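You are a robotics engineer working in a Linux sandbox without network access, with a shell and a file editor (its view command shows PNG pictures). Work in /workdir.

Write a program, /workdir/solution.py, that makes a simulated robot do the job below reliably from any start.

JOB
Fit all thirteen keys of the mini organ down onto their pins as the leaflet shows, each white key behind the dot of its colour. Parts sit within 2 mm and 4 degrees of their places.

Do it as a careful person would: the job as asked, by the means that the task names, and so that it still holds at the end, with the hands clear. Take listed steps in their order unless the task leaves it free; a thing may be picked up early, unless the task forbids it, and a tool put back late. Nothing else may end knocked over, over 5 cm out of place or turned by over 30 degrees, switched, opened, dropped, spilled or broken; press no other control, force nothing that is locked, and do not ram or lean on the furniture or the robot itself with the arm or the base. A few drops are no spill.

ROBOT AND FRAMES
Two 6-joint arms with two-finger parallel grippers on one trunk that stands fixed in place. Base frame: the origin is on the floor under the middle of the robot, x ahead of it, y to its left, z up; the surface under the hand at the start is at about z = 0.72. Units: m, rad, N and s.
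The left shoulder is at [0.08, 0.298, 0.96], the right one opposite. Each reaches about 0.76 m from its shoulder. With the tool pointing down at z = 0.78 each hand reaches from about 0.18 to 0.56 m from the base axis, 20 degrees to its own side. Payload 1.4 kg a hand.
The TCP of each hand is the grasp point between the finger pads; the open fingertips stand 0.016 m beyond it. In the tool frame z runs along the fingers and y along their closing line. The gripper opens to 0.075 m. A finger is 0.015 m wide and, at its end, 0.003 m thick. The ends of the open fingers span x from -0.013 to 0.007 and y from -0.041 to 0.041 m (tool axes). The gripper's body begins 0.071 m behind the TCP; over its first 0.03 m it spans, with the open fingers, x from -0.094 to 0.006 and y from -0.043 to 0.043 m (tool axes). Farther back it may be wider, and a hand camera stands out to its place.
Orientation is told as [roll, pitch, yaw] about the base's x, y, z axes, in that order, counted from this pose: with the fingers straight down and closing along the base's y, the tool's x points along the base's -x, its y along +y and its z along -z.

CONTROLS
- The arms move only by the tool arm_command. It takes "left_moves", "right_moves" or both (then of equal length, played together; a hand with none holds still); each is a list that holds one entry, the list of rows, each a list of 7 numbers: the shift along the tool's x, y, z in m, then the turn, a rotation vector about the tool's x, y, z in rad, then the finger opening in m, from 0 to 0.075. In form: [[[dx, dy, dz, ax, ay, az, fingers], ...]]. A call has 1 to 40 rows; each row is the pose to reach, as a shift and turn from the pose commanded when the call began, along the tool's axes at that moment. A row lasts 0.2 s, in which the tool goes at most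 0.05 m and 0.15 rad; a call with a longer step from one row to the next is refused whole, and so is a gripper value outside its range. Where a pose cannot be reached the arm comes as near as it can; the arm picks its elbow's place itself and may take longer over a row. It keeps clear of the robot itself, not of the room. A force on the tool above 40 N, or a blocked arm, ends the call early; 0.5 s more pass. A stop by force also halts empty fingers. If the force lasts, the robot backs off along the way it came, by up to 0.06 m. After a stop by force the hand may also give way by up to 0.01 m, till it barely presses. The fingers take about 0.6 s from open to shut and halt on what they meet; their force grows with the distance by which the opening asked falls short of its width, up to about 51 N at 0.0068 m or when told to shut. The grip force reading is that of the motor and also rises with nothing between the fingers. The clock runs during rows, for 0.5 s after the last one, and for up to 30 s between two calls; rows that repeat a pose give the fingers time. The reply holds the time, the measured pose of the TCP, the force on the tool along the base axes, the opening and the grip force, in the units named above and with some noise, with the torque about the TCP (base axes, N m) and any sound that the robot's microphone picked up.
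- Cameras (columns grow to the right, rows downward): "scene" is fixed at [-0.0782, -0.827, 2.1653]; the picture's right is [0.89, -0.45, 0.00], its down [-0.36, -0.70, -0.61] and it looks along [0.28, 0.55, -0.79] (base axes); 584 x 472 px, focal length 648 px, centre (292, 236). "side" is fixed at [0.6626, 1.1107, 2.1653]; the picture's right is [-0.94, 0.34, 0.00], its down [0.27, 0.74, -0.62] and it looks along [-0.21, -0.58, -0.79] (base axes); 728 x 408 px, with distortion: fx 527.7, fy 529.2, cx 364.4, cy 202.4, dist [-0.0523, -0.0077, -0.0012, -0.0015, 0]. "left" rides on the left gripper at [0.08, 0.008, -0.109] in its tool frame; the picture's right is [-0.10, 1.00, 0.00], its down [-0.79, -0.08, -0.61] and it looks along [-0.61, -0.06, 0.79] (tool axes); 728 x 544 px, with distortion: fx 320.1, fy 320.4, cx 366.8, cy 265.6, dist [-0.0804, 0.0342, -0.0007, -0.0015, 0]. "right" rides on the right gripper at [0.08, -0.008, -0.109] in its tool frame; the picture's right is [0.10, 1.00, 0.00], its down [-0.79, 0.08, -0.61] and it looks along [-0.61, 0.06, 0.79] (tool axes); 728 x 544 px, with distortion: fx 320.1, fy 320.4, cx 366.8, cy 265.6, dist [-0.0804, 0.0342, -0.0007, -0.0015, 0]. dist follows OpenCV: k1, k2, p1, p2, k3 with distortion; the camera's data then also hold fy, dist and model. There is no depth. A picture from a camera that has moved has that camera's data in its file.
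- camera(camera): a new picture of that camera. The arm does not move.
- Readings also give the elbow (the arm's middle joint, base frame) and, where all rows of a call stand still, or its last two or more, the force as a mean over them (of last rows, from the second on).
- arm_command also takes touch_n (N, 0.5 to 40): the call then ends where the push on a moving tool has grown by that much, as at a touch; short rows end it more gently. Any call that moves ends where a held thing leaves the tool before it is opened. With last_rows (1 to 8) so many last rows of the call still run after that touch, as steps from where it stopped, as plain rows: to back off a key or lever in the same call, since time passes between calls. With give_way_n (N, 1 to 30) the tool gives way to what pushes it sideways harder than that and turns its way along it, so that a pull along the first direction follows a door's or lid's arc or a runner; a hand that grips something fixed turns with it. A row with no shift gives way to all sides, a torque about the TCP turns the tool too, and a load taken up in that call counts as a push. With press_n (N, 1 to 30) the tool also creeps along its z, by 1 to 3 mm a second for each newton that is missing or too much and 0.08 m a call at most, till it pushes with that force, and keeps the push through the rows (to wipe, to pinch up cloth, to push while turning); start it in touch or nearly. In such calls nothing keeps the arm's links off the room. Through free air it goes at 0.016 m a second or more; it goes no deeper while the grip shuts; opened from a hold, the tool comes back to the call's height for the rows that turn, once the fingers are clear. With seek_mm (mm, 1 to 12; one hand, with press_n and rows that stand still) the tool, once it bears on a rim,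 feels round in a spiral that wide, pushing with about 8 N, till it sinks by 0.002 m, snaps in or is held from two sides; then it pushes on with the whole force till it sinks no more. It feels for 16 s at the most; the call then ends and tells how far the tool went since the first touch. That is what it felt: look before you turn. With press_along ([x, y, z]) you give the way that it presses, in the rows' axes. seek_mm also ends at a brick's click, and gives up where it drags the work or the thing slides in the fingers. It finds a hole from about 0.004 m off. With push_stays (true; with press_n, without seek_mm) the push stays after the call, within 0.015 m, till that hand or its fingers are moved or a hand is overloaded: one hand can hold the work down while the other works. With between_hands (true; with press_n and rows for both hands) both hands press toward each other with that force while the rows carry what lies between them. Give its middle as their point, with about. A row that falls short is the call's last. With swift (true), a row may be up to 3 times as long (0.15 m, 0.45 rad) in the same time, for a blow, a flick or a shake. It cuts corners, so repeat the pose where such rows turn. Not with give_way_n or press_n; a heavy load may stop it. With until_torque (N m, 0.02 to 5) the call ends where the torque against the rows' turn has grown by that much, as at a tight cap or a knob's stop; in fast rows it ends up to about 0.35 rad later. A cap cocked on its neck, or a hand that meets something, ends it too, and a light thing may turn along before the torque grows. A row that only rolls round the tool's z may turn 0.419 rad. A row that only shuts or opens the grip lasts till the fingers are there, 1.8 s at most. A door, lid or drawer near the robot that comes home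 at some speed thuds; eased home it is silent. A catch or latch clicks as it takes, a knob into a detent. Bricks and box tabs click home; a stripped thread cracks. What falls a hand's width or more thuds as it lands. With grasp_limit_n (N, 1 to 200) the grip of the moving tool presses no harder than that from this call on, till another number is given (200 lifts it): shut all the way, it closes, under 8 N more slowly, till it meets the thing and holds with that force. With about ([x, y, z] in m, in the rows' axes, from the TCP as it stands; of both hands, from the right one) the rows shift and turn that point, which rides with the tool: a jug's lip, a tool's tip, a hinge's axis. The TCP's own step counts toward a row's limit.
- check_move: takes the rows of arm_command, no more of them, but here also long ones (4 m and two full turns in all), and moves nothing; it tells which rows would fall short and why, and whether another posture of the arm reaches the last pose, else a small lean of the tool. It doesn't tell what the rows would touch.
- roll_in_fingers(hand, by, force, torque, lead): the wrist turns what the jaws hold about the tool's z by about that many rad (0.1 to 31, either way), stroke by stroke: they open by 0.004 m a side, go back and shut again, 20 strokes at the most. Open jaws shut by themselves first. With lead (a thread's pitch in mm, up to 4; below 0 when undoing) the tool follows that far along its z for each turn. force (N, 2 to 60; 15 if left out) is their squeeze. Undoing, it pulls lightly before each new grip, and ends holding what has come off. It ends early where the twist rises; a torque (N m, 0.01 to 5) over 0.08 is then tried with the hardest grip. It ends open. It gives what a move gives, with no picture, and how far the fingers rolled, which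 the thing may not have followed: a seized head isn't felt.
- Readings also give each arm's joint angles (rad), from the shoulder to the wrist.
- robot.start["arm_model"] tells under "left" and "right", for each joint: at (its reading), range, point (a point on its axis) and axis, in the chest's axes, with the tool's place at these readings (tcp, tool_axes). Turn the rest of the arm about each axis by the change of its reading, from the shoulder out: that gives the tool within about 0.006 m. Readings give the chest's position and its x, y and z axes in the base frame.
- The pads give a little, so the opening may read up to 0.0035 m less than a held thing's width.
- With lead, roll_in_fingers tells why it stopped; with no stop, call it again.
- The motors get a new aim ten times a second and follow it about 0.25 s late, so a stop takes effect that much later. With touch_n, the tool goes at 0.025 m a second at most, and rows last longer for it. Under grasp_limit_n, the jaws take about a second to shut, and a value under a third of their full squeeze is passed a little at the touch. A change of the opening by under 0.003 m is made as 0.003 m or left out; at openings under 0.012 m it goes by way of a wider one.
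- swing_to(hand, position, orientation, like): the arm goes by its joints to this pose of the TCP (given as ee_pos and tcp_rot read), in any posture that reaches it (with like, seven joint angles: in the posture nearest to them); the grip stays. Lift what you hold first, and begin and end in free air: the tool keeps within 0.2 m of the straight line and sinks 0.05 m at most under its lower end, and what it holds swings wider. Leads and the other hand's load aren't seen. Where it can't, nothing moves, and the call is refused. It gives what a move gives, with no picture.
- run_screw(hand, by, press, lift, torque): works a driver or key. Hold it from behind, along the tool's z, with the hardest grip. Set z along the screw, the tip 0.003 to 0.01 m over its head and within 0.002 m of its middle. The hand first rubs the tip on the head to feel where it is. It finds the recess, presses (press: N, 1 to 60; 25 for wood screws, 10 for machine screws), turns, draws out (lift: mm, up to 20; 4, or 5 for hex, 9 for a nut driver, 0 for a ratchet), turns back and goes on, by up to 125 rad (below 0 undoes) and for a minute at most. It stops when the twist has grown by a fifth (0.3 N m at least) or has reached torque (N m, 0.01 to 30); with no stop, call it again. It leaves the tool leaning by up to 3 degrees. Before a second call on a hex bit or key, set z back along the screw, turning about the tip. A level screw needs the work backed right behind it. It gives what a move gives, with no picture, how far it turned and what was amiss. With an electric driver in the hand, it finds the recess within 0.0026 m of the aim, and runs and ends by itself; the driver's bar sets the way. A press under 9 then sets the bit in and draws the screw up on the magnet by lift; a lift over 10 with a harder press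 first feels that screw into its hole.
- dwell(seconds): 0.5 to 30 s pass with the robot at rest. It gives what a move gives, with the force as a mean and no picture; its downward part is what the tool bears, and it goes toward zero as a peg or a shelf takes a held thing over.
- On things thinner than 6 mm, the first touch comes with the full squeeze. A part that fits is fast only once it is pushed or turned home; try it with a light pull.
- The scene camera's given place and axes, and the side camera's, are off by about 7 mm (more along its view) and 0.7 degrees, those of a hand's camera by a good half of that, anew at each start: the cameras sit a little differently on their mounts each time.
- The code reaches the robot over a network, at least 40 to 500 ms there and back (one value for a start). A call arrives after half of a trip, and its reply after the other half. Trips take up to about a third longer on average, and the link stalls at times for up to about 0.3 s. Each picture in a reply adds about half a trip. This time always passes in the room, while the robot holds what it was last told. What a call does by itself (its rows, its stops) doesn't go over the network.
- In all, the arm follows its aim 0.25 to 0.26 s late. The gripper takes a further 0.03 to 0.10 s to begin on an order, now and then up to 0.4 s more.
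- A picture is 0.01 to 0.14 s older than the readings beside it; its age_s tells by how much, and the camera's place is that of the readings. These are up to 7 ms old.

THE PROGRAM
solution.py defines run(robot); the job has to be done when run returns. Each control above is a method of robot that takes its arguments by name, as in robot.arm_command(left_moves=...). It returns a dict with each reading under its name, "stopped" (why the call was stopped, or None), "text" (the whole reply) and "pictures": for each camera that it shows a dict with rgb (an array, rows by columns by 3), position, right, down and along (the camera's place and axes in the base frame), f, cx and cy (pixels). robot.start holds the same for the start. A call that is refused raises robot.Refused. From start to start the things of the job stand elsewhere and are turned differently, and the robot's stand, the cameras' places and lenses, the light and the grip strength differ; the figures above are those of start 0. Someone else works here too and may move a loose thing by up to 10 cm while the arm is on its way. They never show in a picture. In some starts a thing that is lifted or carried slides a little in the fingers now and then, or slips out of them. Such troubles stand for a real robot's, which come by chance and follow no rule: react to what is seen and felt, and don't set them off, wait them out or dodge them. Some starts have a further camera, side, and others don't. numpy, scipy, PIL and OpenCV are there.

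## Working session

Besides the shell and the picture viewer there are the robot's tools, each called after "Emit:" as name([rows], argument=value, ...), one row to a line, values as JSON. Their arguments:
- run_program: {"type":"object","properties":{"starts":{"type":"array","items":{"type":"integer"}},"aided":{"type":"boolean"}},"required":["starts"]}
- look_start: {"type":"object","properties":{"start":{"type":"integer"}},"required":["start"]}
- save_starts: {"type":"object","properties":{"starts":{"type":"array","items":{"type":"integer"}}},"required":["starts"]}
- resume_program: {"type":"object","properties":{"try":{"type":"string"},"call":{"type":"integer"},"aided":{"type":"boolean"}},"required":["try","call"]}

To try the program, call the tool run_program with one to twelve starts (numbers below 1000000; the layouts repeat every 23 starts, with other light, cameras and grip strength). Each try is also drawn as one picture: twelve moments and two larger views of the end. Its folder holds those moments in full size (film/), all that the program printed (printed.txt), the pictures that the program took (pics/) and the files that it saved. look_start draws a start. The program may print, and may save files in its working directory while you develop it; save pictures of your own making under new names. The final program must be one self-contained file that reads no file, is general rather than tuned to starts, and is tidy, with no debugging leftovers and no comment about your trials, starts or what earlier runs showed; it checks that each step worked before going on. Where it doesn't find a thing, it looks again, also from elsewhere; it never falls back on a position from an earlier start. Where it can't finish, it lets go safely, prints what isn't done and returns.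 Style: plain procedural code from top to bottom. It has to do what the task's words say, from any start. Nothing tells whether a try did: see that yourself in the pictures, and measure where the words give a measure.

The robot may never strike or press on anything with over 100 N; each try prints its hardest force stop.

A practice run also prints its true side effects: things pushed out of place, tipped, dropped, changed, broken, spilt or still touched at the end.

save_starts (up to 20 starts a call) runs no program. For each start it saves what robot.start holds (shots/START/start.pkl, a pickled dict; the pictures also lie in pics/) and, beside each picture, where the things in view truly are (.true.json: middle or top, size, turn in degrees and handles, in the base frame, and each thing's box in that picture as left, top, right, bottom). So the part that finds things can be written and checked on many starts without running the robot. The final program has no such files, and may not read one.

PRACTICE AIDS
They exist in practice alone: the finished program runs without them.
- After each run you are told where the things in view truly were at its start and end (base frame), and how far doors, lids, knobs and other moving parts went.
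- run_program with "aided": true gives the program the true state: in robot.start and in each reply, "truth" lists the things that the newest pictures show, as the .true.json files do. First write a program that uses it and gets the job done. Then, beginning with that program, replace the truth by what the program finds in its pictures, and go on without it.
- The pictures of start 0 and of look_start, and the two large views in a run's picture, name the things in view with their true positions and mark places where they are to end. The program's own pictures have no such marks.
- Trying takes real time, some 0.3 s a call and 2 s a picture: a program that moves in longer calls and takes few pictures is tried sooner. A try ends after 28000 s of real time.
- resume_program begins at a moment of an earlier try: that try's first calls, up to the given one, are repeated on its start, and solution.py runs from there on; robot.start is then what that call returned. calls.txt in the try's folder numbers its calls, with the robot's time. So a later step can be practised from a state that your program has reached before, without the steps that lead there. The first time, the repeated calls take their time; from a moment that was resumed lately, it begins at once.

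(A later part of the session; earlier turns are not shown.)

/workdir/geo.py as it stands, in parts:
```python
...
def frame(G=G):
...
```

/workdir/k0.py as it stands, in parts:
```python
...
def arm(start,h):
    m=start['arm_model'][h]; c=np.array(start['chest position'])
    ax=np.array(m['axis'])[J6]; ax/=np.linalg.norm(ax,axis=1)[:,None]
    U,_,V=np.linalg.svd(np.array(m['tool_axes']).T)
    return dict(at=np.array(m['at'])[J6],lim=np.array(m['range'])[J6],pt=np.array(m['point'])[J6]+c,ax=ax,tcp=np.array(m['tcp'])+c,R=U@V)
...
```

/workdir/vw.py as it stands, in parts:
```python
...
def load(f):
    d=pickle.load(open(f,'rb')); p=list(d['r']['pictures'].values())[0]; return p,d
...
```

View /workdir/v/a.png

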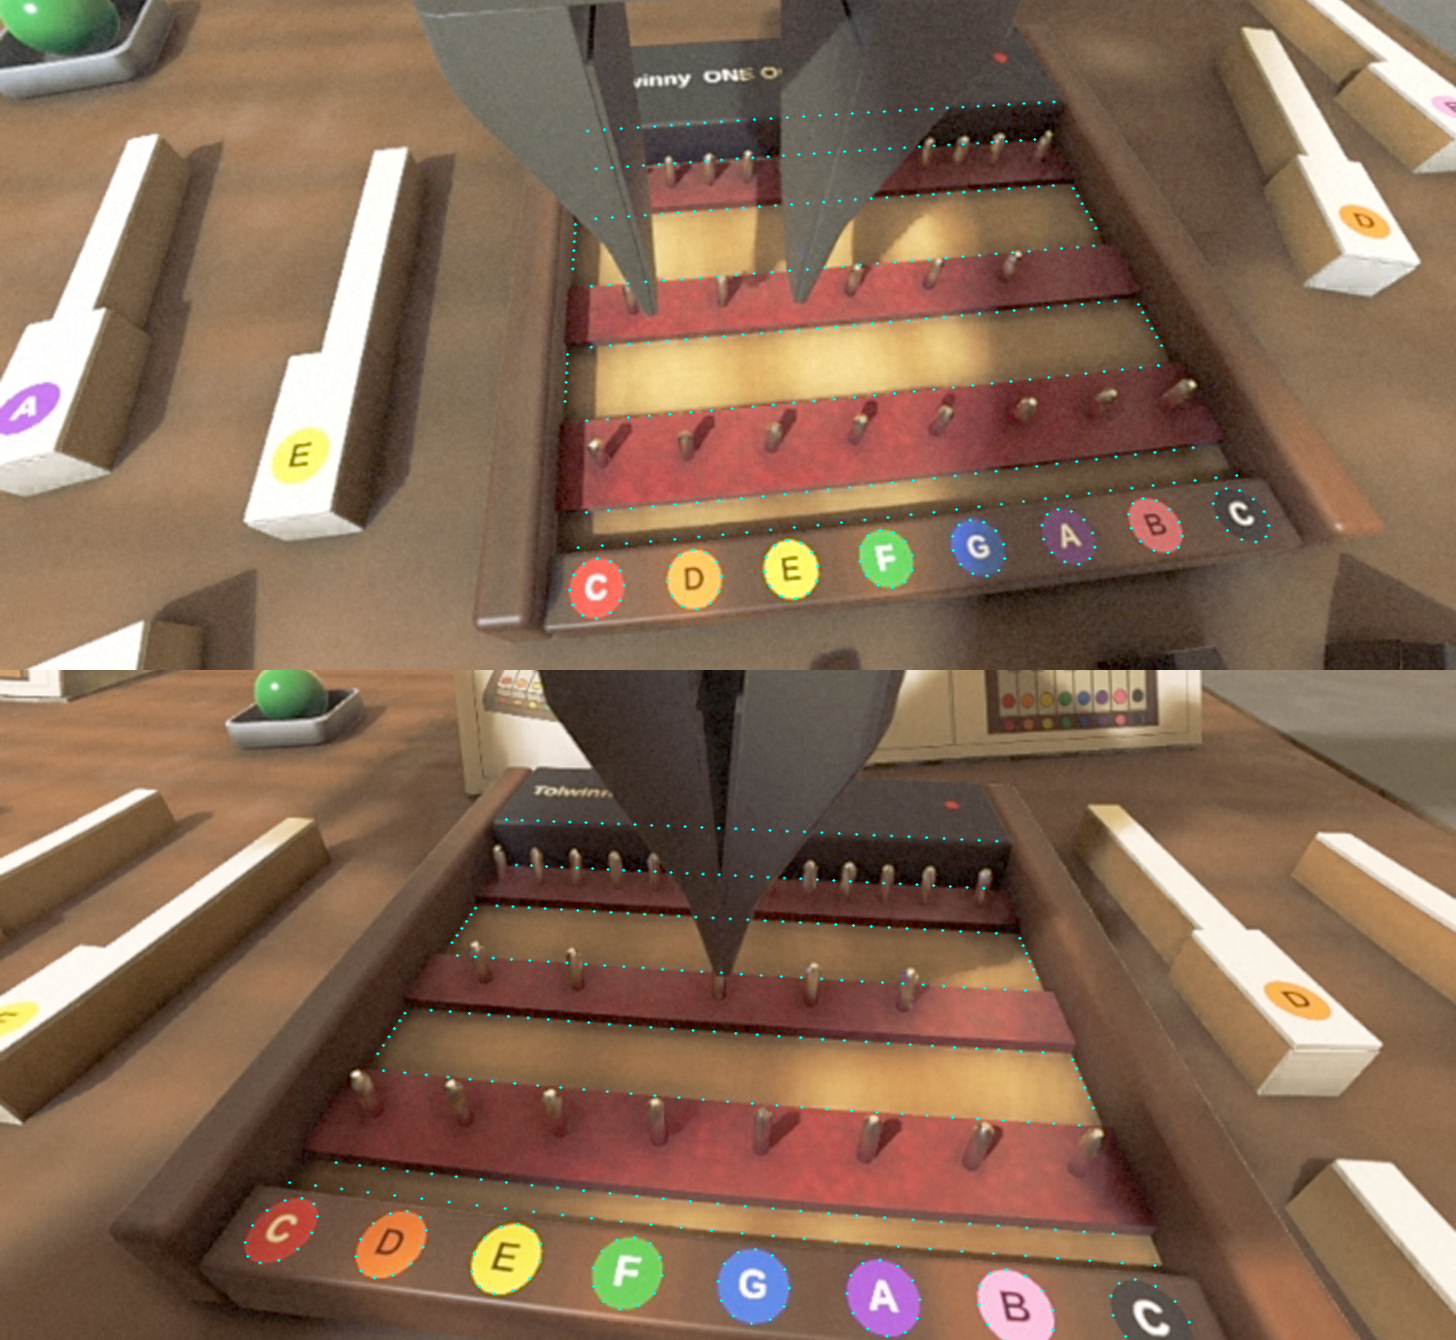

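```bash
mkdir -p /workdir/src && cd /workdir/src && cat > a_base.py <<'E'
"""Fit the thirteen keys of the mini organ onto their pins.

The hand cameras do all the measuring: edge models of the frame and the keys are fitted to their
pictures. The frame also serves to calibrate each arm. Each key is then taken by the top of its
sides, brought over its pins under the eye of the camera, lowered, let go and pressed home.

Poses are 4 x 4 matrices in the base frame. A key's x runs from its front to its rear, the frame's
x from its row of dots to its back; both have y to the left and the origin under their middle.
"""
import cv2
import numpy as np
from scipy.optimize import least_squares, linear_sum_assignment
from scipy.spatial.transform import Rotation

MM = 0.001
DEG = np.pi / 180
DESK = 0.72
RANDOM = np.random.default_rng(0)


class Trouble(Exception):
    """A step did not work out."""


# ---------------------------------------------------------------- poses

def pose(rotation, position):
    T = np.eye(4)
    T[:3, :3], T[:3, 3] = rotation, position
    return T


def inverse(T):
    return pose(T[:3, :3].T, -T[:3, :3].T @ T[:3, 3])


def mapped(T, points):
    return np.asarray(points) @ T[:3, :3].T + T[:3, 3]


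def turn(vector):
    return cv2.Rodrigues(np.asarray(vector, float))[0]


def twist(v):
    """Pose from a shift and a rotation vector."""
    return pose(turn(v[3:]), v[:3])


def untwist(T):
    return np.r_[T[:3, 3], Rotation.from_matrix(T[:3, :3]).as_rotvec()]


def shift(x=0.0, y=0.0, z=0.0):
    return pose(np.eye(3), [x, y, z])


def on_desk(x, y, yaw):
    return pose(turn([0, 0, yaw]), [x, y, DESK])


def yaw_of(T):
    return np.arctan2(T[1, 0], T[0, 0])


def tilt_of(T):
    return np.arccos(min(T[2, 2], 1.0))


def tool_pose(position, pitch=0.0, yaw=0.0, roll=0.0):
    return pose(Rotation.from_euler('xyz', [roll, pitch, yaw]).as_matrix() * [-1, 1, -1], position)


def tool_angles(T):
    """Roll, pitch and yaw of a tool pose."""
    return Rotation.from_matrix(T[:3, :3] * [-1, 1, -1]).as_euler('xyz')


def spread(x, y, z, roll, pitch, yaw):
    """Uncertainty of a pose along and about its own axes, from mm and degrees."""
    return np.array([x * MM, y * MM, z * MM, roll * DEG, pitch * DEG, yaw * DEG])


def nearest_rotation(axes):
    u, _, vt = np.linalg.svd(np.array(axes, float).T)
    return u @ vt


# ---------------------------------------------------------------- arms

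JOINTS = [0, 1, 3, 4, 5, 6]
ELBOW_BENT = 0.5


def make_hand(robot, name):
    model = robot.start['arm_model'][name]
    chest = np.array(robot.start['chest position'])
    axes = np.array(model['axis'])[JOINTS]
    hand = dict(robot=robot, name=name, side=1 if name == 'left' else -1,
                zero=np.array(model['at'])[JOINTS], limits=np.array(model['range'])[JOINTS],
                pivots=np.array(model['point'])[JOINTS] + chest,
                axes=axes / np.linalg.norm(axes, axis=1)[:, None],
                home=pose(nearest_rotation(model['tool_axes']), model['tcp'] + chest),
                error=np.zeros(18), opening=0.075, key=None, grip=None)
    note_reading(hand, robot.start)
    hand['mount'] = inverse(hand['reading']) @ given_camera_pose(robot.start['pictures'][name])
    hand['tip'] = inverse(hand['mount']) @ shift(5 * MM, 0, 16 * MM)
    return hand


def given_camera_pose(picture):
    return pose(nearest_rotation([picture['right'], picture['down'], picture['along']]), picture['position'])


def chain_pose(hand, q):
    """Tool pose at these joint angles, and its Jacobian."""
    T, axes, pivots = np.eye(4), [], []
    for axis, pivot, angle in zip(hand['axes'], hand['pivots'], q - hand['zero']):
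        axes.append(T[:3, :3] @ axis)
        pivots.append(mapped(T, pivot))
        R = turn(axis * angle)
        T = T @ pose(R, pivot - R @ pivot)
    T = T @ hand['home']
    return T, np.vstack([np.cross(axes, T[:3, 3] - pivots).T, np.transpose(axes)])


def solve_joints(hand, goal, q, margin):
    """Joint angles that come nearest to a tool pose, and how far they miss it."""
    weight = np.array([1, 1, 1, 0.2, 0.2, 0.2])
    for _ in range(30):
        T, J = chain_pose(hand, q)
        miss = weight * np.r_[goal[:3, 3] - T[:3, 3], untwist(goal @ inverse(T))[3:]]
        if np.linalg.norm(miss) < 1e-5:
            break
        J = J * weight[:, None]
        step = np.linalg.solve(J.T @ J + 1e-5 * np.eye(6), J.T @ miss)
        q = np.clip(q + step * min(1, 0.5 / np.abs(step).max()),
                    hand['limits'][:, 0] + margin, hand['limits'][:, 1] - margin)
    return q, np.linalg.norm(miss)


def note_reading(hand, reply):
    name = hand['name']
    roll, pitch, yaw = reply[name + '_tcp_rot']
    hand['reading'] = tool_pose(reply[name + '_ee_pos'], pitch, yaw, roll)
    hand['q'] = solve_joints(hand, hand['reading'], np.array(reply[name + '_joint angles'])[JOINTS], -0.1)[0]
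    hand['gap'] = reply[name + '_finger_gap']


def camera_pose(hand, q, error):
    """Where the camera truly is, given the errors of the arm's base, joints and camera mount."""
    return twist(error[:6]) @ chain_pose(hand, q + error[6:12])[0] @ hand['mount'] @ twist(error[12:])


def tip_pose(hand):
    """True pose of the fingertips: tool axes, at the corner of the pads that faces the camera."""
    return camera_pose(hand, hand['q'], hand['error']) @ hand['tip']


def joints_for(hand, goal, margin=0.0):
    """Joint readings that bring the fingertips to a pose, or None if it is out of reach."""
    error = hand['error']
    tool = inverse(twist(error[:6])) @ goal @ inverse(hand['mount'] @ twist(error[12:]) @ hand['tip'])
    q, miss = solve_joints(hand, tool, hand['zero'], -0.1)
    q = q - error[6:12]
    inside = np.all((q > hand['limits'][:, 0] + margin) & (q < hand['limits'][:, 1] - margin))
    return q if miss < 1e-4 and inside and q[2] > ELBOW_BENT + margin else None


def reachable(hand, goal):
    return joints_for(hand, goal, margin=0.08) is not None


def send(hand, rows):
    try:
        reply = hand['robot'].arm_command(**{hand['name'] + '_moves': [rows]})
    except hand['robot'].Refused as refusal:
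        raise Trouble(f'the {hand["name"]} arm refused a move: {refusal}')
    note_reading(hand, reply)
    if reply['stopped']:
        raise Trouble(f'the {hand["name"]} arm was stopped: {reply["stopped"]}')


def move(hand, goal, step=0.035, opening=None):
    """Take the fingertips to a pose along a straight line, by so much a row."""
    q = joints_for(hand, goal)
    if q is None:
        raise Trouble(f'the {hand["name"]} arm cannot reach {np.round(goal[:3, 3], 3)}')
    if opening is not None:
        hand['opening'] = opening
    start, end = hand['reading'], chain_pose(hand, q)[0]
    way, angles = end[:3, 3] - start[:3, 3], tool_angles(end) - tool_angles(start)
    count = int(np.clip(max(np.linalg.norm(way) / step, np.abs(angles).sum() / 0.12) + 1, 1, 40))
    rows = []
    for share in np.arange(1, count + 1) / count:
        roll, pitch, yaw = tool_angles(start) + share * angles
        row = untwist(inverse(start) @ tool_pose(start[:3, 3] + share * way, pitch, yaw, roll))
        rows.append([*map(float, row), float(hand['opening'])])
    send(hand, rows)


def set_fingers(hand, opening):
    hand['opening'] = opening
    send(hand, [[0.0] * 6 + [float(opening)]] * 3)


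def raise_to(hand, height):
    """Straight up, if the fingertips are lower than this over the desk."""
    for _ in range(3):
        tip = tip_pose(hand)
        rise = DESK + height - tip[2, 3]
        if rise < 8 * MM:
            return
        move(hand, shift(z=rise) @ tip, step=0.02)


def travel(hand, goal, height=0.07, opening=None):
    """Up to a safe height over the desk, across, and down to the goal."""
    raise_to(hand, height)
    rise = max(0.0, DESK + height - goal[2, 3])
    move(hand, shift(z=rise) @ goal, opening=opening)
    if rise > 0:
        move(hand, goal, step=0.015)


def park(hand):
    travel(hand, tool_pose([0.27, hand['side'] * 0.38, 0.97]), height=0.12)
E
cat > b_shapes.py <<'E'


# ---------------------------------------------------------------- shapes, in mm

DOT_COLOURS = ['red', 'orange', 'yellow', 'green', 'blue', 'purple', 'pink', 'black']
KEY_PITCH = 23.5
SHARP_PLACES = [73.1, 44.4, 2.6, -23.5, -49.6]
SLOT = 14.5
FELT_TOP = 16.0
PIN_TOP = 31.0

# How much more log red, green and blue there is inside an edge than outside. ANY is any change.
WHITE = (0, 0.3, 0.7)
DARK = (-0.7, -0.3, 0)
GREY = (-1, 0.5, 0.5)
FELT = (1, -1, 0)
BOARD = (-0.6, 1.5, -0.6)
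ANY = (0, 0, 0)
UP = (0, 0, 1)


def edge(a, b, out, face, colour, count, trim=1.5):
    """Points along a straight edge: place, tangent, way out, normal of the face and colour step."""
    a, b = np.array(a, float), np.array(b, float)
    length = np.linalg.norm(b - a)
    along = (b - a) / length
    points = a + np.linspace(trim, length - trim, count)[:, None] * along
    return np.c_[points * MM, np.tile(np.r_[along, out, face, colour], (count, 1))]


def ring(centre, radius, count):
    a = np.arange(count) * 2 * np.pi / count
    out = np.c_[np.cos(a), np.sin(a), 0 * a]
    return np.c_[(centre + radius * out) * MM, np.cross(UP, out), out, np.tile(np.r_[UP, ANY], (count, 1))]


def box(x0, x1, y0, y1, z1):
    return np.array([[x0, y0, 0], [x1, y1, z1]]) * MM


def white_key(index):
    y = (3.5 - index) * KEY_PITCH
    end, neck, half, top = 67.5, -19.5, 11.25, 21.0
    left = min([half] + [s - SLOT / 2 - y for s in SHARP_PLACES if s > y])
    right = max([-half] + [s + SLOT / 2 - y for s in SHARP_PLACES if s < y])
    edges = [ring([-51.4, 0, top], 7.75, 16),
             edge((-end, half, top), (-end, -half, top), (-1, 0, 0), UP, WHITE, 4),
             edge((-end, half, 0), (-end, -half, 0), (0, 0, -1), (-1, 0, 0), WHITE, 6),
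             edge((end, left, top), (end, right, top), (1, 0, 0), UP, WHITE, 6)]
    for s, tail in ((1, left), (-1, right)):
        edges += [edge((-end, s * half, top), (neck, s * half, top), (0, s, 0), UP, WHITE, 14),
                  edge((neck, tail, top), (end, tail, top), (0, s, 0), UP, WHITE, 24)]
        if abs(tail) < half:
            edges.append(edge((neck, tail, top), (neck, s * half, top), (1, 0, 0), UP, WHITE, 3, trim=1))
    return dict(name=DOT_COLOURS[index] + '-dot key', sharp=False, edges=np.vstack(edges),
                boxes=[box(-end, neck, -half, half, top), box(neck, end, right, left, top)],
                length=2 * end * MM, height=top * MM, width=(left - right) * MM, middle=(left + right) / 2 * MM,
                pins=np.array([[-45.5, 0, 0], [55.5, 0, 0]]) * MM, seat=shift(-16.5 * MM, y * MM, FELT_TOP * MM),
                pose=None, seated=False)


def sharp_key():
    end, half, body, brow, crown, top = 42.5, 6.25, 21.1, -36.6, 5.25, 32.2
    slope = (-1, 0, 0.55)
    edges = [edge((end, crown, top), (end, -crown, top), (1, 0, 0), UP, ANY, 5),
             edge((brow, crown, top), (brow, -crown, top), (-1, 0, 0), UP, ANY, 5),
             edge((-end, half, body), (-end, -half, body), (-1, 0, -1), slope, ANY, 5)]
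    for s in (1, -1):
        edges += [edge((brow, s * crown, top), (end, s * crown, top), (0, s, 0), UP, GREY, 22),
                  edge((brow, s * crown, top), (-end, s * half, body), (0, s, 0), slope, ANY, 4),
                  edge((-end, s * half, 0), (end, s * half, 0), (0, 0, -1), (0, s, 0), DARK, 16),
                  edge((s * end, half, 0), (s * end, -half, 0), (0, 0, -1), (s, 0, 0), DARK, 4),
                  edge((end, s * half, 0), (end, s * half, body), (1, 0, 0), (0, s, 0), DARK, 6),
                  edge((end, s * crown, top), (end, s * half, body), (1, 0, 0), (0, s, 0.1), DARK, 3),
                  edge((-end, s * half, 0), (-end, s * half, body), (-1, 0, 0), (0, s, 0), DARK, 6)]
    return dict(name='sharp key', sharp=True, edges=np.vstack(edges),
                boxes=[box(-end, end, -half, half, body), box(brow, end, -crown, crown, top)],
                length=2 * end * MM, height=top * MM, width=2 * half * MM, middle=0.0,
                pins=np.array([[-22.5, 0, 0], [30.5, 0, 0]]) * MM, seat=None, pose=None, seated=False)


def key_frame():
    board, rail, wall = 12.4, 22.4, 94.4

    def across(x, z, out, colour):
        return edge((x, -88, z), (x, 88, z), (out, 0, 0), UP, colour, 30)

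    edges = [across(x, FELT_TOP, 1, FELT) for x in (-49.8, -3.7)]
    edges += [across(x, board, 1, (0, -0.8, 0)) for x in ()]
    edges += [across(x, board, -1, (0.4, -1.0, 0)) for x in (-74.1, -24.2, 27.8)]
    edges += [across(49.5, FELT_TOP, 1, (1, -0.3, -0.3)), across(-86.4, rail, 1, (0.3, -1.0, 0))]
    edges += [ring([-94.5, (3.5 - i) * KEY_PITCH, rail], 6.5, 12) for i in range(8)]
    for s in (1, -1):
        edges += [edge((a, s * wall, board), (b, s * wall, board), (0, s, 0), (0, -s, 0), BOARD, 6)
                  for a, b in ((-43, -25), (5, 27))]
        edges += [edge((a, s * wall, FELT_TOP), (b, s * wall, FELT_TOP), (0, s, 0), (0, -s, 0), FELT, 6)
                  for a, b in ((-74, -50), (-24, -4))]
    return dict(name='key frame', edges=np.vstack(edges), pose=None,
                boxes=[box(-103, 103, 95, 109, 33), box(-103, 103, -109, -95, 33),
                       box(-102, -87, -95, 95, rail), box(53, 103, -95, 95, 32)])
E
sed -i '/for x in ()\]/d' b_shapes.py
cat > c_vision.py <<'E'


# ---------------------------------------------------------------- fitting shapes to pictures

FINGER_HULLS = [np.array(hull) * MM for hull in (
    [(1, -1, 1), (1, 4, 1), (-14, -1, 1), (-14, 4, 1), (3, -1, -24), (3, 7, -24), (-28, -1, -24), (-24, 7, -24)],
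    [(3, -1, -24), (3, 7, -24), (-28, -1, -24), (-24, 7, -24), (6, -1, -66), (6, 27, -60), (-55, -1, -66),
     (-35, 27, -66)])]
GRIPPER_BODY = np.array([(x, y, z) for x in (8, -60) for y in (-48, 48) for z in (-60, -110)]) * MM


def look(hand):
    """A new picture from the hand's camera."""
    picture = hand['robot'].camera(camera=hand['name'])['pictures'][hand['name']]
    hand['reading'] = given_camera_pose(picture) @ inverse(hand['mount'])
    hand['q'] = solve_joints(hand, hand['reading'], hand['q'], -0.1)[0]
    return make_view(hand, picture)


def make_view(hand, picture):
    view = dict(q=hand['q'], pose=camera_pose(hand, hand['q'], hand['error']),
                image=cv2.GaussianBlur(picture['rgb'].astype(np.float32), (0, 0), 0.7),
                lens=np.array([[picture['f'], 0, picture['cx'] - 0.5],
                               [0, picture.get('fy', picture['f']), picture['cy'] - 0.5], [0, 0, 1]]),
                distortion=np.array(picture.get('dist', [0] * 5), float))
    clear = np.zeros(view['image'].shape[:2], np.uint8)
    clear[5:-5, 5:-5] = 1
    fingers = [(hull + [0, hand['gap'] / 2, 0]) * [1, s, 1] for hull in FINGER_HULLS for s in (1, -1)]
    for part in fingers + [GRIPPER_BODY]:
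        corners = project(view, mapped(hand['tip'], part)).astype(np.int32)
        cv2.fillConvexPoly(clear, cv2.convexHull(corners), 0)
    view['clear'] = clear
    return view


def project(view, points):
    """Pixels of points given in the camera's frame."""
    depth = np.maximum(points[..., 2], 1e-3)
    x, y = np.clip(points[..., 0] / depth, -3, 3), np.clip(points[..., 1] / depth, -3, 3)
    k1, k2, p1, p2, k3 = map(float, view['distortion'])
    (fx, _, cx), (_, fy, cy) = view['lens'][:2].tolist()
    r = np.minimum(x * x + y * y, 3.0)
    scale = 1 + r * (k1 + r * (k2 + r * k3))
    return np.stack([fx * (x * scale + 2 * p1 * x * y + p2 * (r + 2 * x * x)) + cx,
                     fy * (y * scale + p1 * (r + 2 * y * y) + 2 * p2 * x * y) + cy], -1)


def rays(view, pixels):
    flat = cv2.undistortPoints(np.array(pixels, float).reshape(-1, 1, 2), view['lens'], view['distortion'])
    out = np.c_[flat[:, 0], np.ones(len(flat))]
    return out / np.linalg.norm(out, axis=1)[:, None]


def sample(image, pixels):
    """Image values at pixels, which come as rows by columns by 2; zero outside the picture."""
    return cv2.remap(image, pixels.astype(np.float32), None, cv2.INTER_LINEAR)


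def placed_edges(edges, T):
    directions = edges[:, 3:12].reshape(-1, 3) @ T[:3, :3].T
    return np.c_[mapped(T, edges[:, :3]), directions.reshape(-1, 9), edges[:, 12:]]


def solids_of(things):
    return [(thing['pose'], corners) for thing in things if thing['pose'] is not None for corners in thing['boxes']]


def visible(view, edges, T, solids):
    """Which edge points face the camera and are hidden neither by the gripper nor by a solid."""
    local = placed_edges(edges, inverse(view['pose']) @ T)
    points = local[:, :3]
    distance = np.linalg.norm(points, axis=1)
    seen = (points[:, 2] > 0.02) & ((local[:, 9:12] * points).sum(1) < -0.05 * distance)
    seen &= sample(view['clear'], project(view, points)[None])[0] > 0
    for place, corners in solids:
        to_solid = inverse(place) @ view['pose']
        ray = points @ to_solid[:3, :3].T + 1e-9
        a, b = (corners - to_solid[:3, 3])[:, None] / ray
        enter, leave = np.minimum(a, b).max(1), np.maximum(a, b).min(1)
        seen &= ~((enter < leave) & (leave > 0) & (enter < 1 - 3 * MM / distance))
    return seen


def colour_step(step, colours):
    """Size of a step in log colour, of the kind that each edge expects."""
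    return np.where(np.any(colours, axis=-1), (step * colours).sum(-1), 0.6 * np.linalg.norm(step, axis=-1))


def find_edges(view, pixels, normals, colours, reach):
    """Offset along its normal, in pixels, and strength of the picture's edge near each model point."""
    k = np.arange(-reach - 3, reach + 4)
    line = pixels[:, None] + k[:, None] * normals[:, None]
    aside = 1.2 * normals[:, None, ::-1] * [1, -1]
    profile = sum(sample(view['image'], line + s * aside) for s in (-1, 0, 1)) / 3
    logs = np.log(profile + 6)
    step = colour_step(logs[:, :-2] - logs[:, 2:], colours[:, None])
    inner = step[:, 2:-2]
    merit = np.sqrt(np.maximum(inner, 0)) * (inner >= step[:, 1:-3]) * (inner >= step[:, 3:-1])
    merit *= np.exp(-0.5 * (k[3:-3] / reach) ** 2)
    best, rows = merit.argmax(1) + 3, np.arange(len(pixels))
    window = profile[rows[:, None], best[:, None] + np.arange(-3, 4)]
    rise = window[:, 1] - window[:, 5]
    slope = np.maximum(((window[:, :-1] - window[:, 1:]) * rise[:, None]).sum(2), 0) ** 2
    offset = k[best] + slope @ (np.arange(6) - 2.5) / (slope.sum(1) + 1e-9)
    return offset, np.where(merit.max(1) > 0, step[rows, best - 1], 0)


def fit(view, edges, expected, leeway, solids=(), start=None, reaches=(5, 3, 2, 2)):
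    """Pose that best lays the edges on the picture, with a pull toward the expected pose.

    Also tells what share of the visible edge points found an edge, how many those are, and how
    firmly the picture fixes the pose."""
    T = expected if start is None else start
    for reach in reaches:
        used = edges[visible(view, edges, T, solids)]
        if len(used) < 12:
            return dict(pose=T, support=0.0, count=0, firmness=np.zeros((6, 6)))
        to_camera = inverse(view['pose']) @ T
        pixels = project(view, mapped(to_camera, used[:, :3]))
        flow = np.stack([project(view, mapped(to_camera, used[:, :3] + d)) - pixels for d in np.eye(3) * 1e-6], 2) / 1e-6
        normals = np.einsum('nij,nj->ni', flow, used[:, 3:6])[:, ::-1] * [1, -1]
        normals *= np.sign(np.einsum('ni,nij,nj->n', normals, flow, used[:, 6:9]))[:, None]
        normals /= np.linalg.norm(normals, axis=1)[:, None] + 1e-12
        offset, strength = find_edges(view, pixels, normals, used[:, 12:], reach)
        gain = np.einsum('ni,nij->nj', normals, flow)
        J = np.c_[gain, np.cross(used[:, :3], gain)]
        pull, drift, change = 1 / leeway ** 2, untwist(inverse(expected) @ T), np.zeros(6)
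        for _ in range(4):
            miss = offset - J @ change
            weight = np.minimum(strength / 0.3, 1) * (strength > 0.08) / (1 + (miss / (0.3 * reach)) ** 2) ** 2
            firmness = 2 * (J.T * weight) @ J
            change = np.linalg.solve(firmness + np.diag(pull), 2 * (J.T * weight) @ offset - pull * drift)
        T = T @ twist(change)
    found = (np.abs(offset - J @ change) < 1) & (strength > 0.08)
    return dict(pose=T, support=found.mean(), count=int(found.sum()), firmness=firmness)


def rate(view, edges, poses, width):
    """Rough score of many poses at once: the mean colour step across the edges, within this width."""
    poses = (inverse(view['pose']) @ poses).astype(np.float32)
    edges = edges.astype(np.float32)
    if 'logs' not in view:
        view['logs'] = np.dstack([np.log(cv2.GaussianBlur(view['image'], (0, 0), 0.8) + 6), view['clear']])
    scores = []
    for part in np.array_split(poses, len(poses) // 4000 + 1):
        back = part[:, :3, :3].transpose(0, 2, 1)
        points, out = edges[:, :3] @ back + part[:, None, :3, 3], edges[:, 6:9] @ back * np.float32(width)
        inside, outside = (sample(view['logs'], project(view, points + s * out)) for s in (-1, 1))
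        seen = inside[..., 3] * outside[..., 3] * ((edges[:, 9:12] @ back * points).sum(2) < 0)
        step = np.clip(colour_step((inside - outside)[..., :3], edges[:, 12:]), -0.3, 0.5)
        scores.append((step * seen).sum(1) / np.maximum(seen.sum(1), 0.5 * len(edges)))
    return np.concatenate(scores)


def scattered(T, leeway, count):
    """Poses strewn about a pose, itself the first."""
    changes = RANDOM.normal(size=(count, 6)) * leeway
    changes[0] = 0
    poses = np.tile(np.eye(4), (count, 1, 1))
    poses[:, :3, :3], poses[:, :3, 3] = Rotation.from_rotvec(changes[:, 3:]).as_matrix(), changes[:, :3]
    return T @ poses


def search(view, edges, expected, leeway, solids=(), start=None):
    """Like fit, where the pose may be too far off for the nearest edges to be the right ones."""
    T = expected if start is None else start
    used = edges[visible(view, edges, T, solids)]
    if len(used) >= 12:
        used = used[::len(used) // 70 + 1]
        for share, width in ((1, 4 * MM), (0.4, 2.5 * MM), (0.15, 1.5 * MM)):
            poses = scattered(T, leeway * share, 1500)
            T = poses[rate(view, used, poses, width).argmax()]
    return fit(view, edges, expected, leeway, solids, start=T)
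E
cd .. && cat > dv.py <<'E'
# offline helpers: loads the source parts into this namespace
import glob,pickle,json,sys
for f in sorted(glob.glob('/workdir/src/[a-y]_*.py')): exec(compile(open(f).read(),f,'exec'))
np.set_printoptions(precision=2,suppress=True,linewidth=200)
class FakeRobot:
    def __init__(s,st): s.start=st
def old_view(hand,f):
    d=pickle.load(open(f,'rb'));p=d['r']['pictures'][hand['name']];note_reading(hand,d['last'])
    hand['reading']=given_camera_pose(p)@inverse(hand['mount']);hand['q']=solve_joints(hand,hand['reading'],hand['q'],-.1)[0]
    return make_view(hand,p)
def show(view,items=(),scale=2,gamma=0.6,mask=False):
    im=cv2.resize((255*(np.clip(view['image'][...,::-1],0,255)/255.)**gamma).astype(np.uint8),None,fx=scale,fy=scale,interpolation=cv2.INTER_CUBIC)
    if mask:
        m=cv2.resize(view['clear'],None,fx=scale,fy=scale);cv2.drawContours(im,cv2.findContours(m,cv2.RETR_LIST,1)[0],-1,(0,255,0),1)
    for it in items:
        E,T=it[:2];ok=visible(view,E,T,it[2] if len(it)>2 else ())
        for p in project(view,mapped(inverse(view['pose'])@T,E[ok,:3])): cv2.circle(im,tuple(int(round(((a+.5)*scale-.5)*16)) for a in p),14,(255,255,0),-1,cv2.LINE_AA,4)
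    return cv2.rotate(im,cv2.ROTATE_180)
def grid(ims,out='/workdir/v/a.png',cols=2):
    ims=list(ims)
    while len(ims)%cols: ims.append(np.zeros_like(ims[0]))
    cv2.imwrite(out,np.vstack([np.hstack(ims[i:i+cols]) for i in range(0,len(ims),cols)]))
def all_truth(s):
    th={}
    for f in glob.glob(f'/workdir/shots/{s%23}/pics/000_*.true.json'):
        for t in json.load(open(f))['things']:
            if 'size' in t: th[(t['name'],tuple(t['centre']))]=t
    return list(th.values())
def tpose(t): return on_desk(t['centre'][0],t['centre'][1],np.radians(t['yaw']+90))
def mmdeg(T): return untwist(T)/[MM,MM,MM,DEG,DEG,DEG]
E
cat > t10.py <<'E'
from dv import *
import time
Gb,res,OB=pickle.load(open('bundle.pkl','rb'))
F=key_frame();ims=[]
for s in (2,4,9,12):
    st=pickle.load(open(f'runs/006_start{s}/start.pkl','rb'));o=[o for o in OB[s] if o[0]=='key frame'][0];F['pose']=on_desk(*(o[1]+o[2]))
    for h in ('left','right'):
        hand=make_hand(FakeRobot(st),h)
        for f in sorted(glob.glob(f'runs/006_start{s}/{h}_[fs]*.pkl')):
            v=old_view(hand,f);t=time.time()
            r=search(v,F['edges'],F['pose'],spread(12,12,8,2.5,2.5,2.5),solids_of([F]) and ())
            rel=inverse(r['pose'])@v['pose']
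            print(f[10:-4],'%.2f %d %.2fs'%(r['support'],r['count'],time.time()-t),mmdeg(rel@inverse(inverse(F['pose'])@res[f])) if f in res else '')
            if s==2 and f[-6:-4] in ('f0','f2'): ims.append(show(v,[(F['edges'],r['pose'])],scale=1,mask=True))
grid(ims)
E
python3 t10.py
```

```text
tart2/left_f0 0.81 275 0.06s [ 0.2  -0.23 -0.58 -0.24 -0.06 -0.06]
tart2/left_f1 0.77 243 0.05s [-0.02 -0.01 -0.08 -0.02 -0.02  0.02]
tart2/left_f2 0.81 268 0.05s [-0.02  0.04  0.02  0.03  0.    0.02]
tart2/left_f3 0.82 207 0.05s [ 0.02 -0.01 -0.02 -0.11 -0.04 -0.  ]
tart2/left_f4 0.71 217 0.05s [ 0.01  0.09 -0.11  0.02 -0.03  0.04]
tart2/left_s0 0.83 243 0.04s [ 0.46 -0.1  -0.52 -0.17  0.05 -0.05]
tart2/left_s1 0.79 261 0.05s [ 0.6  -0.69 -0.96 -0.34 -0.25 -0.09]
tart2/left_s2 0.82 203 0.04s [ 0.5  -0.09  0.05 -0.32 -0.2  -0.25]
tart2/right_f0 0.86 306 0.05s [ 0.23  0.22 -0.2   0.13 -0.17  0.06]
tart2/right_f1 0.87 295 0.05s [ 0.03  0.1  -0.06  0.06 -0.01  0.05]
tart2/right_f2 0.77 270 0.04s [-0.06 -0.06  0.03 -0.01  0.01 -0.04]
tart2/right_f3 0.46 140 0.05s [-3.59  0.34  4.42 -0.38  2.49 -0.39]
tart2/right_s0 0.73 240 0.04s [-0.46 -1.26  1.43  0.1   0.4  -0.17]
tart2/right_s1 0.77 209 0.04s [-0.28 -1.12  1.34  0.32  0.2  -0.16]
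tart2/right_s2 0.84 270 0.04s [ 0.43  0.41  0.65  0.06 -0.02  0.01]
tart4/left_f0 0.81 273 0.05s [ 0.05 -0.07 -0.15 -0.13 -0.08  0.  ]
tart4/left_f1 0.77 240 0.05s [ 0.   -0.11 -0.15 -0.1   0.   -0.02]
tart4/left_f2 0.47 154 0.05s [-4.41  3.17  3.74  1.16  1.88  1.15]
tart4/left_f3 0.43 107 0.05s [-3.32  8.29  6.34 -0.06  1.62  0.12]
tart4/left_f4 0.70 212 0.05s [-0.02  0.29 -0.07  0.24 -0.05  0.14]
tart4/left_s0 0.77 235 0.05s [-0.27  0.92  1.25  0.17  0.19  0.25]
tart4/left_s1 0.78 259 0.05s [-0.2  -0.03  0.67 -0.12  0.03  0.05]
tart4/left_s2 0.71 175 0.05s [-5.16  4.97  6.2   3.66  1.93  2.28]
tart4/right_f0 0.63 215 0.05s [-1.59 -2.29  1.84  1.01  0.86  0.65]
tart4/right_f1 0.79 266 0.05s [ 0.05  0.09 -0.11  0.07  0.03  0.04]
tart4/right_f2 0.79 275 0.06s [ 0.02  0.1  -0.06  0.07  0.02  0.06]
tart4/right_f3 0.49 148 0.05s [-1.56 -8.29  2.44 -0.43  1.7  -0.55]
tart4/right_s0 0.72 237 0.05s [  1.18 -23.61  -0.16  -0.18   0.01  -0.38]
tart4/right_s1 0.78 245 0.05s [ 0.73  0.56 -0.25  0.2  -0.4  -0.25]
tart4/right_s2 0.83 261 0.05s [ 0.84  0.93 -0.68  0.29 -0.07  0.16]
tart9/left_f0 0.82 277 0.05s [ 0.04 -0.   -0.42  0.01  0.15 -0.01]
tart9/left_f1 0.72 221 0.06s [-0.06  0.05  0.07  0.05  0.05  0.  ]
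tart9/left_f2 0.82 274 0.06s [-0.04 -0.   -0.01 -0.    0.03 -0.  ]
tart9/left_f3 0.39 98 0.06s [-3.37  5.68  6.08  1.31  0.91 -0.02]
tart9/left_f4 0.66 197 0.05s [-0.05  0.13  0.08  0.23  0.05  0.06]
tart9/left_s0 0.76 251 0.05s [-0.22  0.86  1.01  0.06  0.13  0.11]
tart9/left_s1 0.68 195 0.05s [ 0.63 -0.21 -1.3   0.33 -0.    0.13]
tart9/left_s2 0.87 274 0.05s [-0.18  0.1   0.97  0.23 -0.25  0.05]
tart9/right_f0 0.85 286 0.05s [ 0.1   0.12 -0.01  0.15 -0.18  0.05]
tart9/right_f1 0.81 258 0.05s [-0.04  0.02 -0.06  0.02  0.04  0.02]
tart9/right_f2 0.83 279 0.05s [-0.02  0.08 -0.04  0.07  0.04  0.05]
tart9/right_f3 0.83 213 0.05s [-0.06 -0.15  0.09 -0.06  0.03 -0.01]
tart9/right_f4 0.80 245 0.05s [-0.02  0.12 -0.03  0.11  0.05  0.05]
tart9/right_s0 0.82 269 0.04s [ 0.72  0.18 -0.28  0.11 -0.08 -0.15]
tart9/right_s1 0.73 220 0.04s [ 0.24 -0.79  0.55 -0.09 -0.99 -0.15]
tart9/right_s2 0.85 271 0.05s [-0.    0.01  0.45  0.23 -0.3  -0.01]
tart12/left_f0 0.82 275 0.05s [ 0.2  -0.3  -0.31 -0.2  -0.11 -0.1 ]
tart12/left_f1 0.78 246 0.05s [-0.   -0.08 -0.13 -0.05  0.02 -0.02]
tart12/left_f2 0.82 278 0.05s [-0.01 -0.02  0.01 -0.01 -0.01 -0.01]
tart12/left_f3 0.76 196 0.05s [ 0.01 -0.09 -0.03 -0.11 -0.06 -0.  ]
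tart12/left_f4 0.48 155 0.05s [-4.38  3.02  7.2   3.23  2.78  1.73]
tart12/left_s0 0.80 263 0.04s [-0.04  0.31  0.36 -0.03  0.11  0.  ]
tart12/left_s1 0.79 260 0.04s [ 0.45 -0.46 -0.8  -0.33 -0.47  0.04]
tart12/left_s2 0.80 253 0.04s [ 0.43 -0.14 -0.38 -0.23  0.07 -0.13]
tart12/right_f0 0.83 285 0.05s [ 0.26  0.37 -0.17  0.27 -0.26  0.06]
tart12/right_f1 0.80 260 0.05s [ 0.12  0.25 -0.11  0.08 -0.1   0.07]
tart12/right_f2 0.52 176 0.05s [ 8.44 -4.8  -5.67  0.72 -2.71  0.86]
tart12/right_f3 0.46 137 0.04s [-2.88 -8.74  4.24 -1.24  2.02 -0.92]
tart12/right_f4 0.81 227 0.05s [ 0.23 -0.3  -0.22 -0.07 -0.09 -0.06]
tart12/right_s0 0.71 233 0.04s [  1.03 -23.4   -0.13  -0.18  -0.08  -0.28]
tart12/right_s1 0.80 186 0.04s [  1.93 -17.63  -2.11   0.64  -1.53   0.05]
tart12/right_s2 0.80 260 0.04s [ 0.41  0.52 -0.21  0.27  0.    0.12]
```

View /workdir/v/a.png

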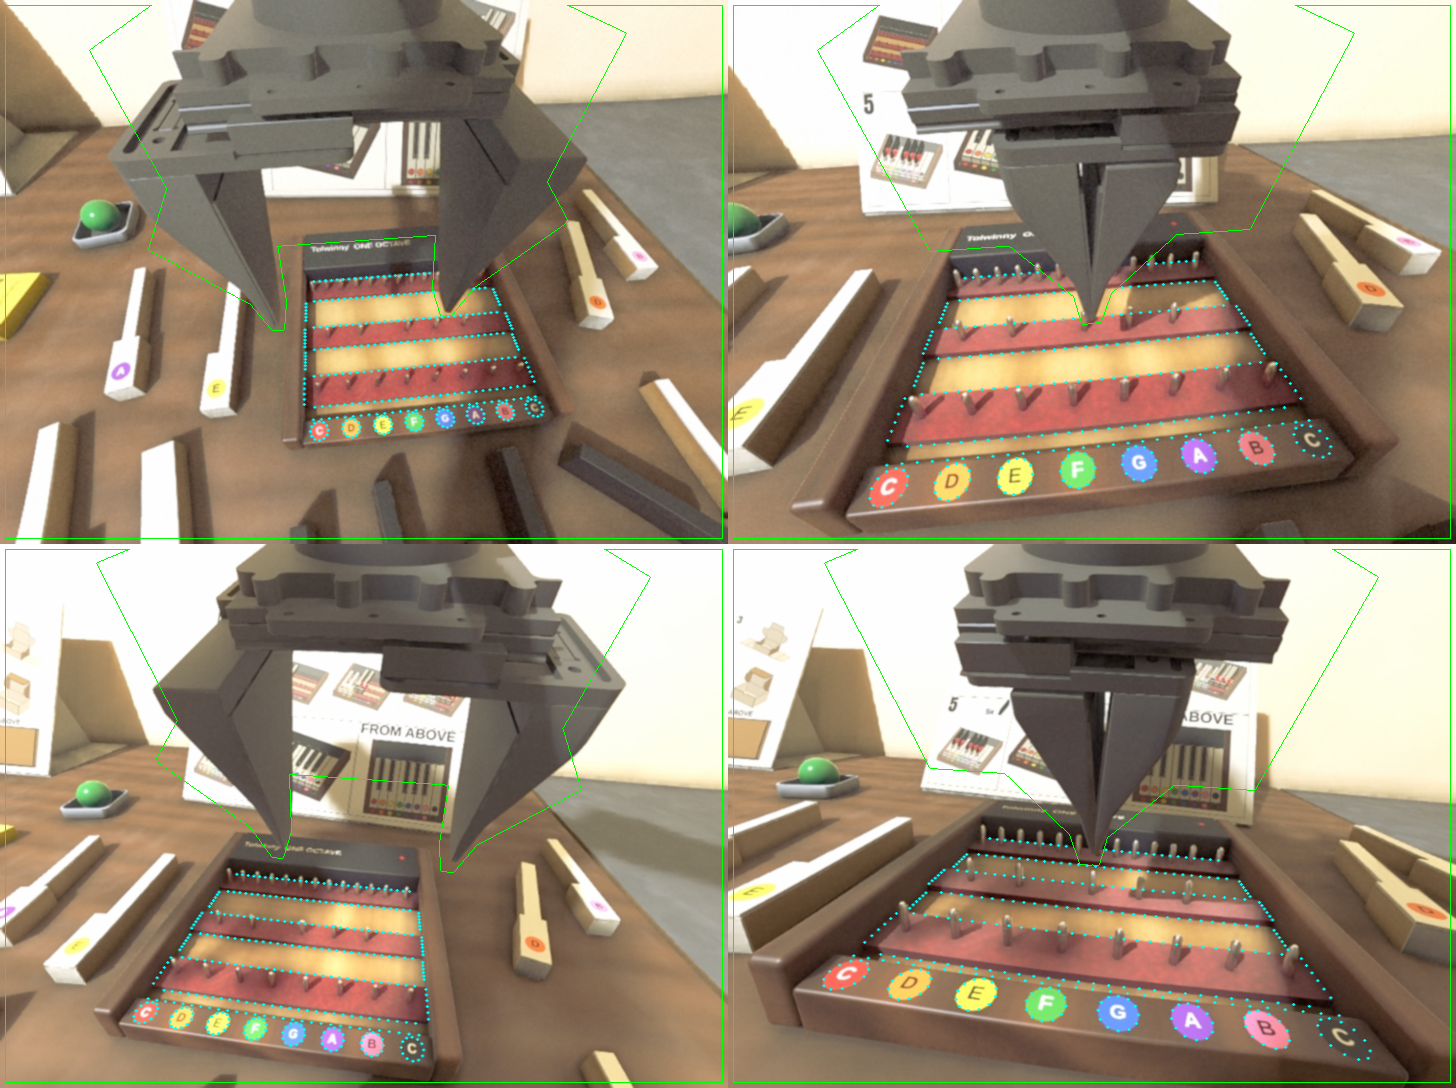

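```bash
cd /workdir && python3 - <<'E'
import re
p='src/b_shapes.py';s=open(p).read()
s=s.replace("""DOT_COLOURS = ['red', 'orange', 'yellow', 'green', 'blue', 'purple', 'pink', 'black']
""","""DOTS = [('red', (235, 45, 35)), ('orange', (245, 140, 25)), ('yellow', (245, 225, 35)), ('green', (50, 190, 70)),
        ('blue', (30, 90, 220)), ('purple', (140, 50, 200)), ('pink', (245, 130, 170)), ('black', (30, 30, 30))]
RAIL_COLOUR = (90, 60, 45)
""")
s=s.replace("def ring(centre, radius, count):","def ring(centre, radius, colour, count):").replace("np.r_[UP, ANY], (count","np.r_[UP, colour], (count")
s=s.replace("7.75, 16)","7.75, ANY, 16)").replace("DOT_COLOURS[index]","DOTS[index][0]")
s=s.replace("""    edges += [ring([-94.5, (3.5 - i) * KEY_PITCH, rail], 6.5, 12) for i in range(8)]
""","""    for index, (_, colour) in enumerate(DOTS):
        step = np.log(colour) - np.log(RAIL_COLOUR)
        step -= 0.6 * step.mean()
        edges.append(ring([-94.5, (3.5 - index) * KEY_PITCH, rail], 6.5, step / np.linalg.norm(step), 12))
""")
open(p,'w').write(s)
p='src/c_vision.py';s=open(p).read()
s=s.replace("for x in (8, -60) for y in (-48, 48) for z in (-60, -110)","for x in (25, -10) for y in (-48, 48) for z in (-64, -110)")
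s=s.replace("(6, -1, -66), (6, 27, -60), (-55, -1, -66),\n     (-35, 27, -66)])]","(10, -1, -72), (10, 26, -72), (-55, -1, -66),\n     (-25, 22, -60)])]")
i=s.index("def search(")
s=s[:i]+'''def search(view, edges, expected, leeway, solids=(), tries=6):
    """Like fit, where the pose may be too far off for the nearest edges to be the right ones."""
    fits = [fit(view, edges, expected, leeway, solids)]
    used = edges[visible(view, edges, expected, solids)]
    if len(used) >= 12:
        used = used[::len(used) // 70 + 1]
        poses = scattered(expected, leeway, 800 * tries)
        for T in poses[np.argsort(-rate(view, used, poses, 4 * MM))[:tries]]:
            for share, width in ((0.4, 3 * MM), (0.15, 1.5 * MM)):
                poses = scattered(T, leeway * share, 500)
                T = poses[rate(view, used, poses, width).argmax()]
            fits.append(fit(view, edges, expected, leeway, solids, start=T, reaches=(8, 5, 3, 2, 2)))
    return max(fits, key=lambda result: result['count'] * result['support'])
'''
open(p,'w').write(s)
E
python3 t10.py | awk '{print}' | python3 -c "
import sys
for l in sys.stdin:
    a=l.replace('[',' ').replace(']',' ').split();v=[abs(float(x)) for x in a[4:]]
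    if float(a[1])<.7 or max(v)>1.5: print(l,end='')
print(l)"
```

```text
tart2/right_s0 0.76 225 0.11s [-1.01 -2.1   2.13  0.05  0.4  -0.2 ]
tart2/right_s1 0.81 219 0.11s [-0.53 -2.19  1.79  0.14  0.34 -0.26]
tart4/left_f4 0.67 197 0.13s [-0.02  0.32 -0.    0.29 -0.09  0.15]
tart4/left_s0 0.79 157 0.12s [-0.92  1.39  1.62  0.28  0.35  0.23]
tart9/left_s1 0.69 196 0.12s [ 0.65 -0.38 -1.41  0.34 -0.03  0.11]
tart12/right_s0 0.74 245 0.13s [ 4.86 10.28 -4.43  1.34 -1.26  0.89]
tart12/right_s1 0.80 214 0.12s [ 2.07  7.89 -2.2   1.35 -1.79  0.39]
tart12/right_s2 0.82 268 0.13s [ 0.52  0.5  -0.37  0.22 -0.05  0.06]
```

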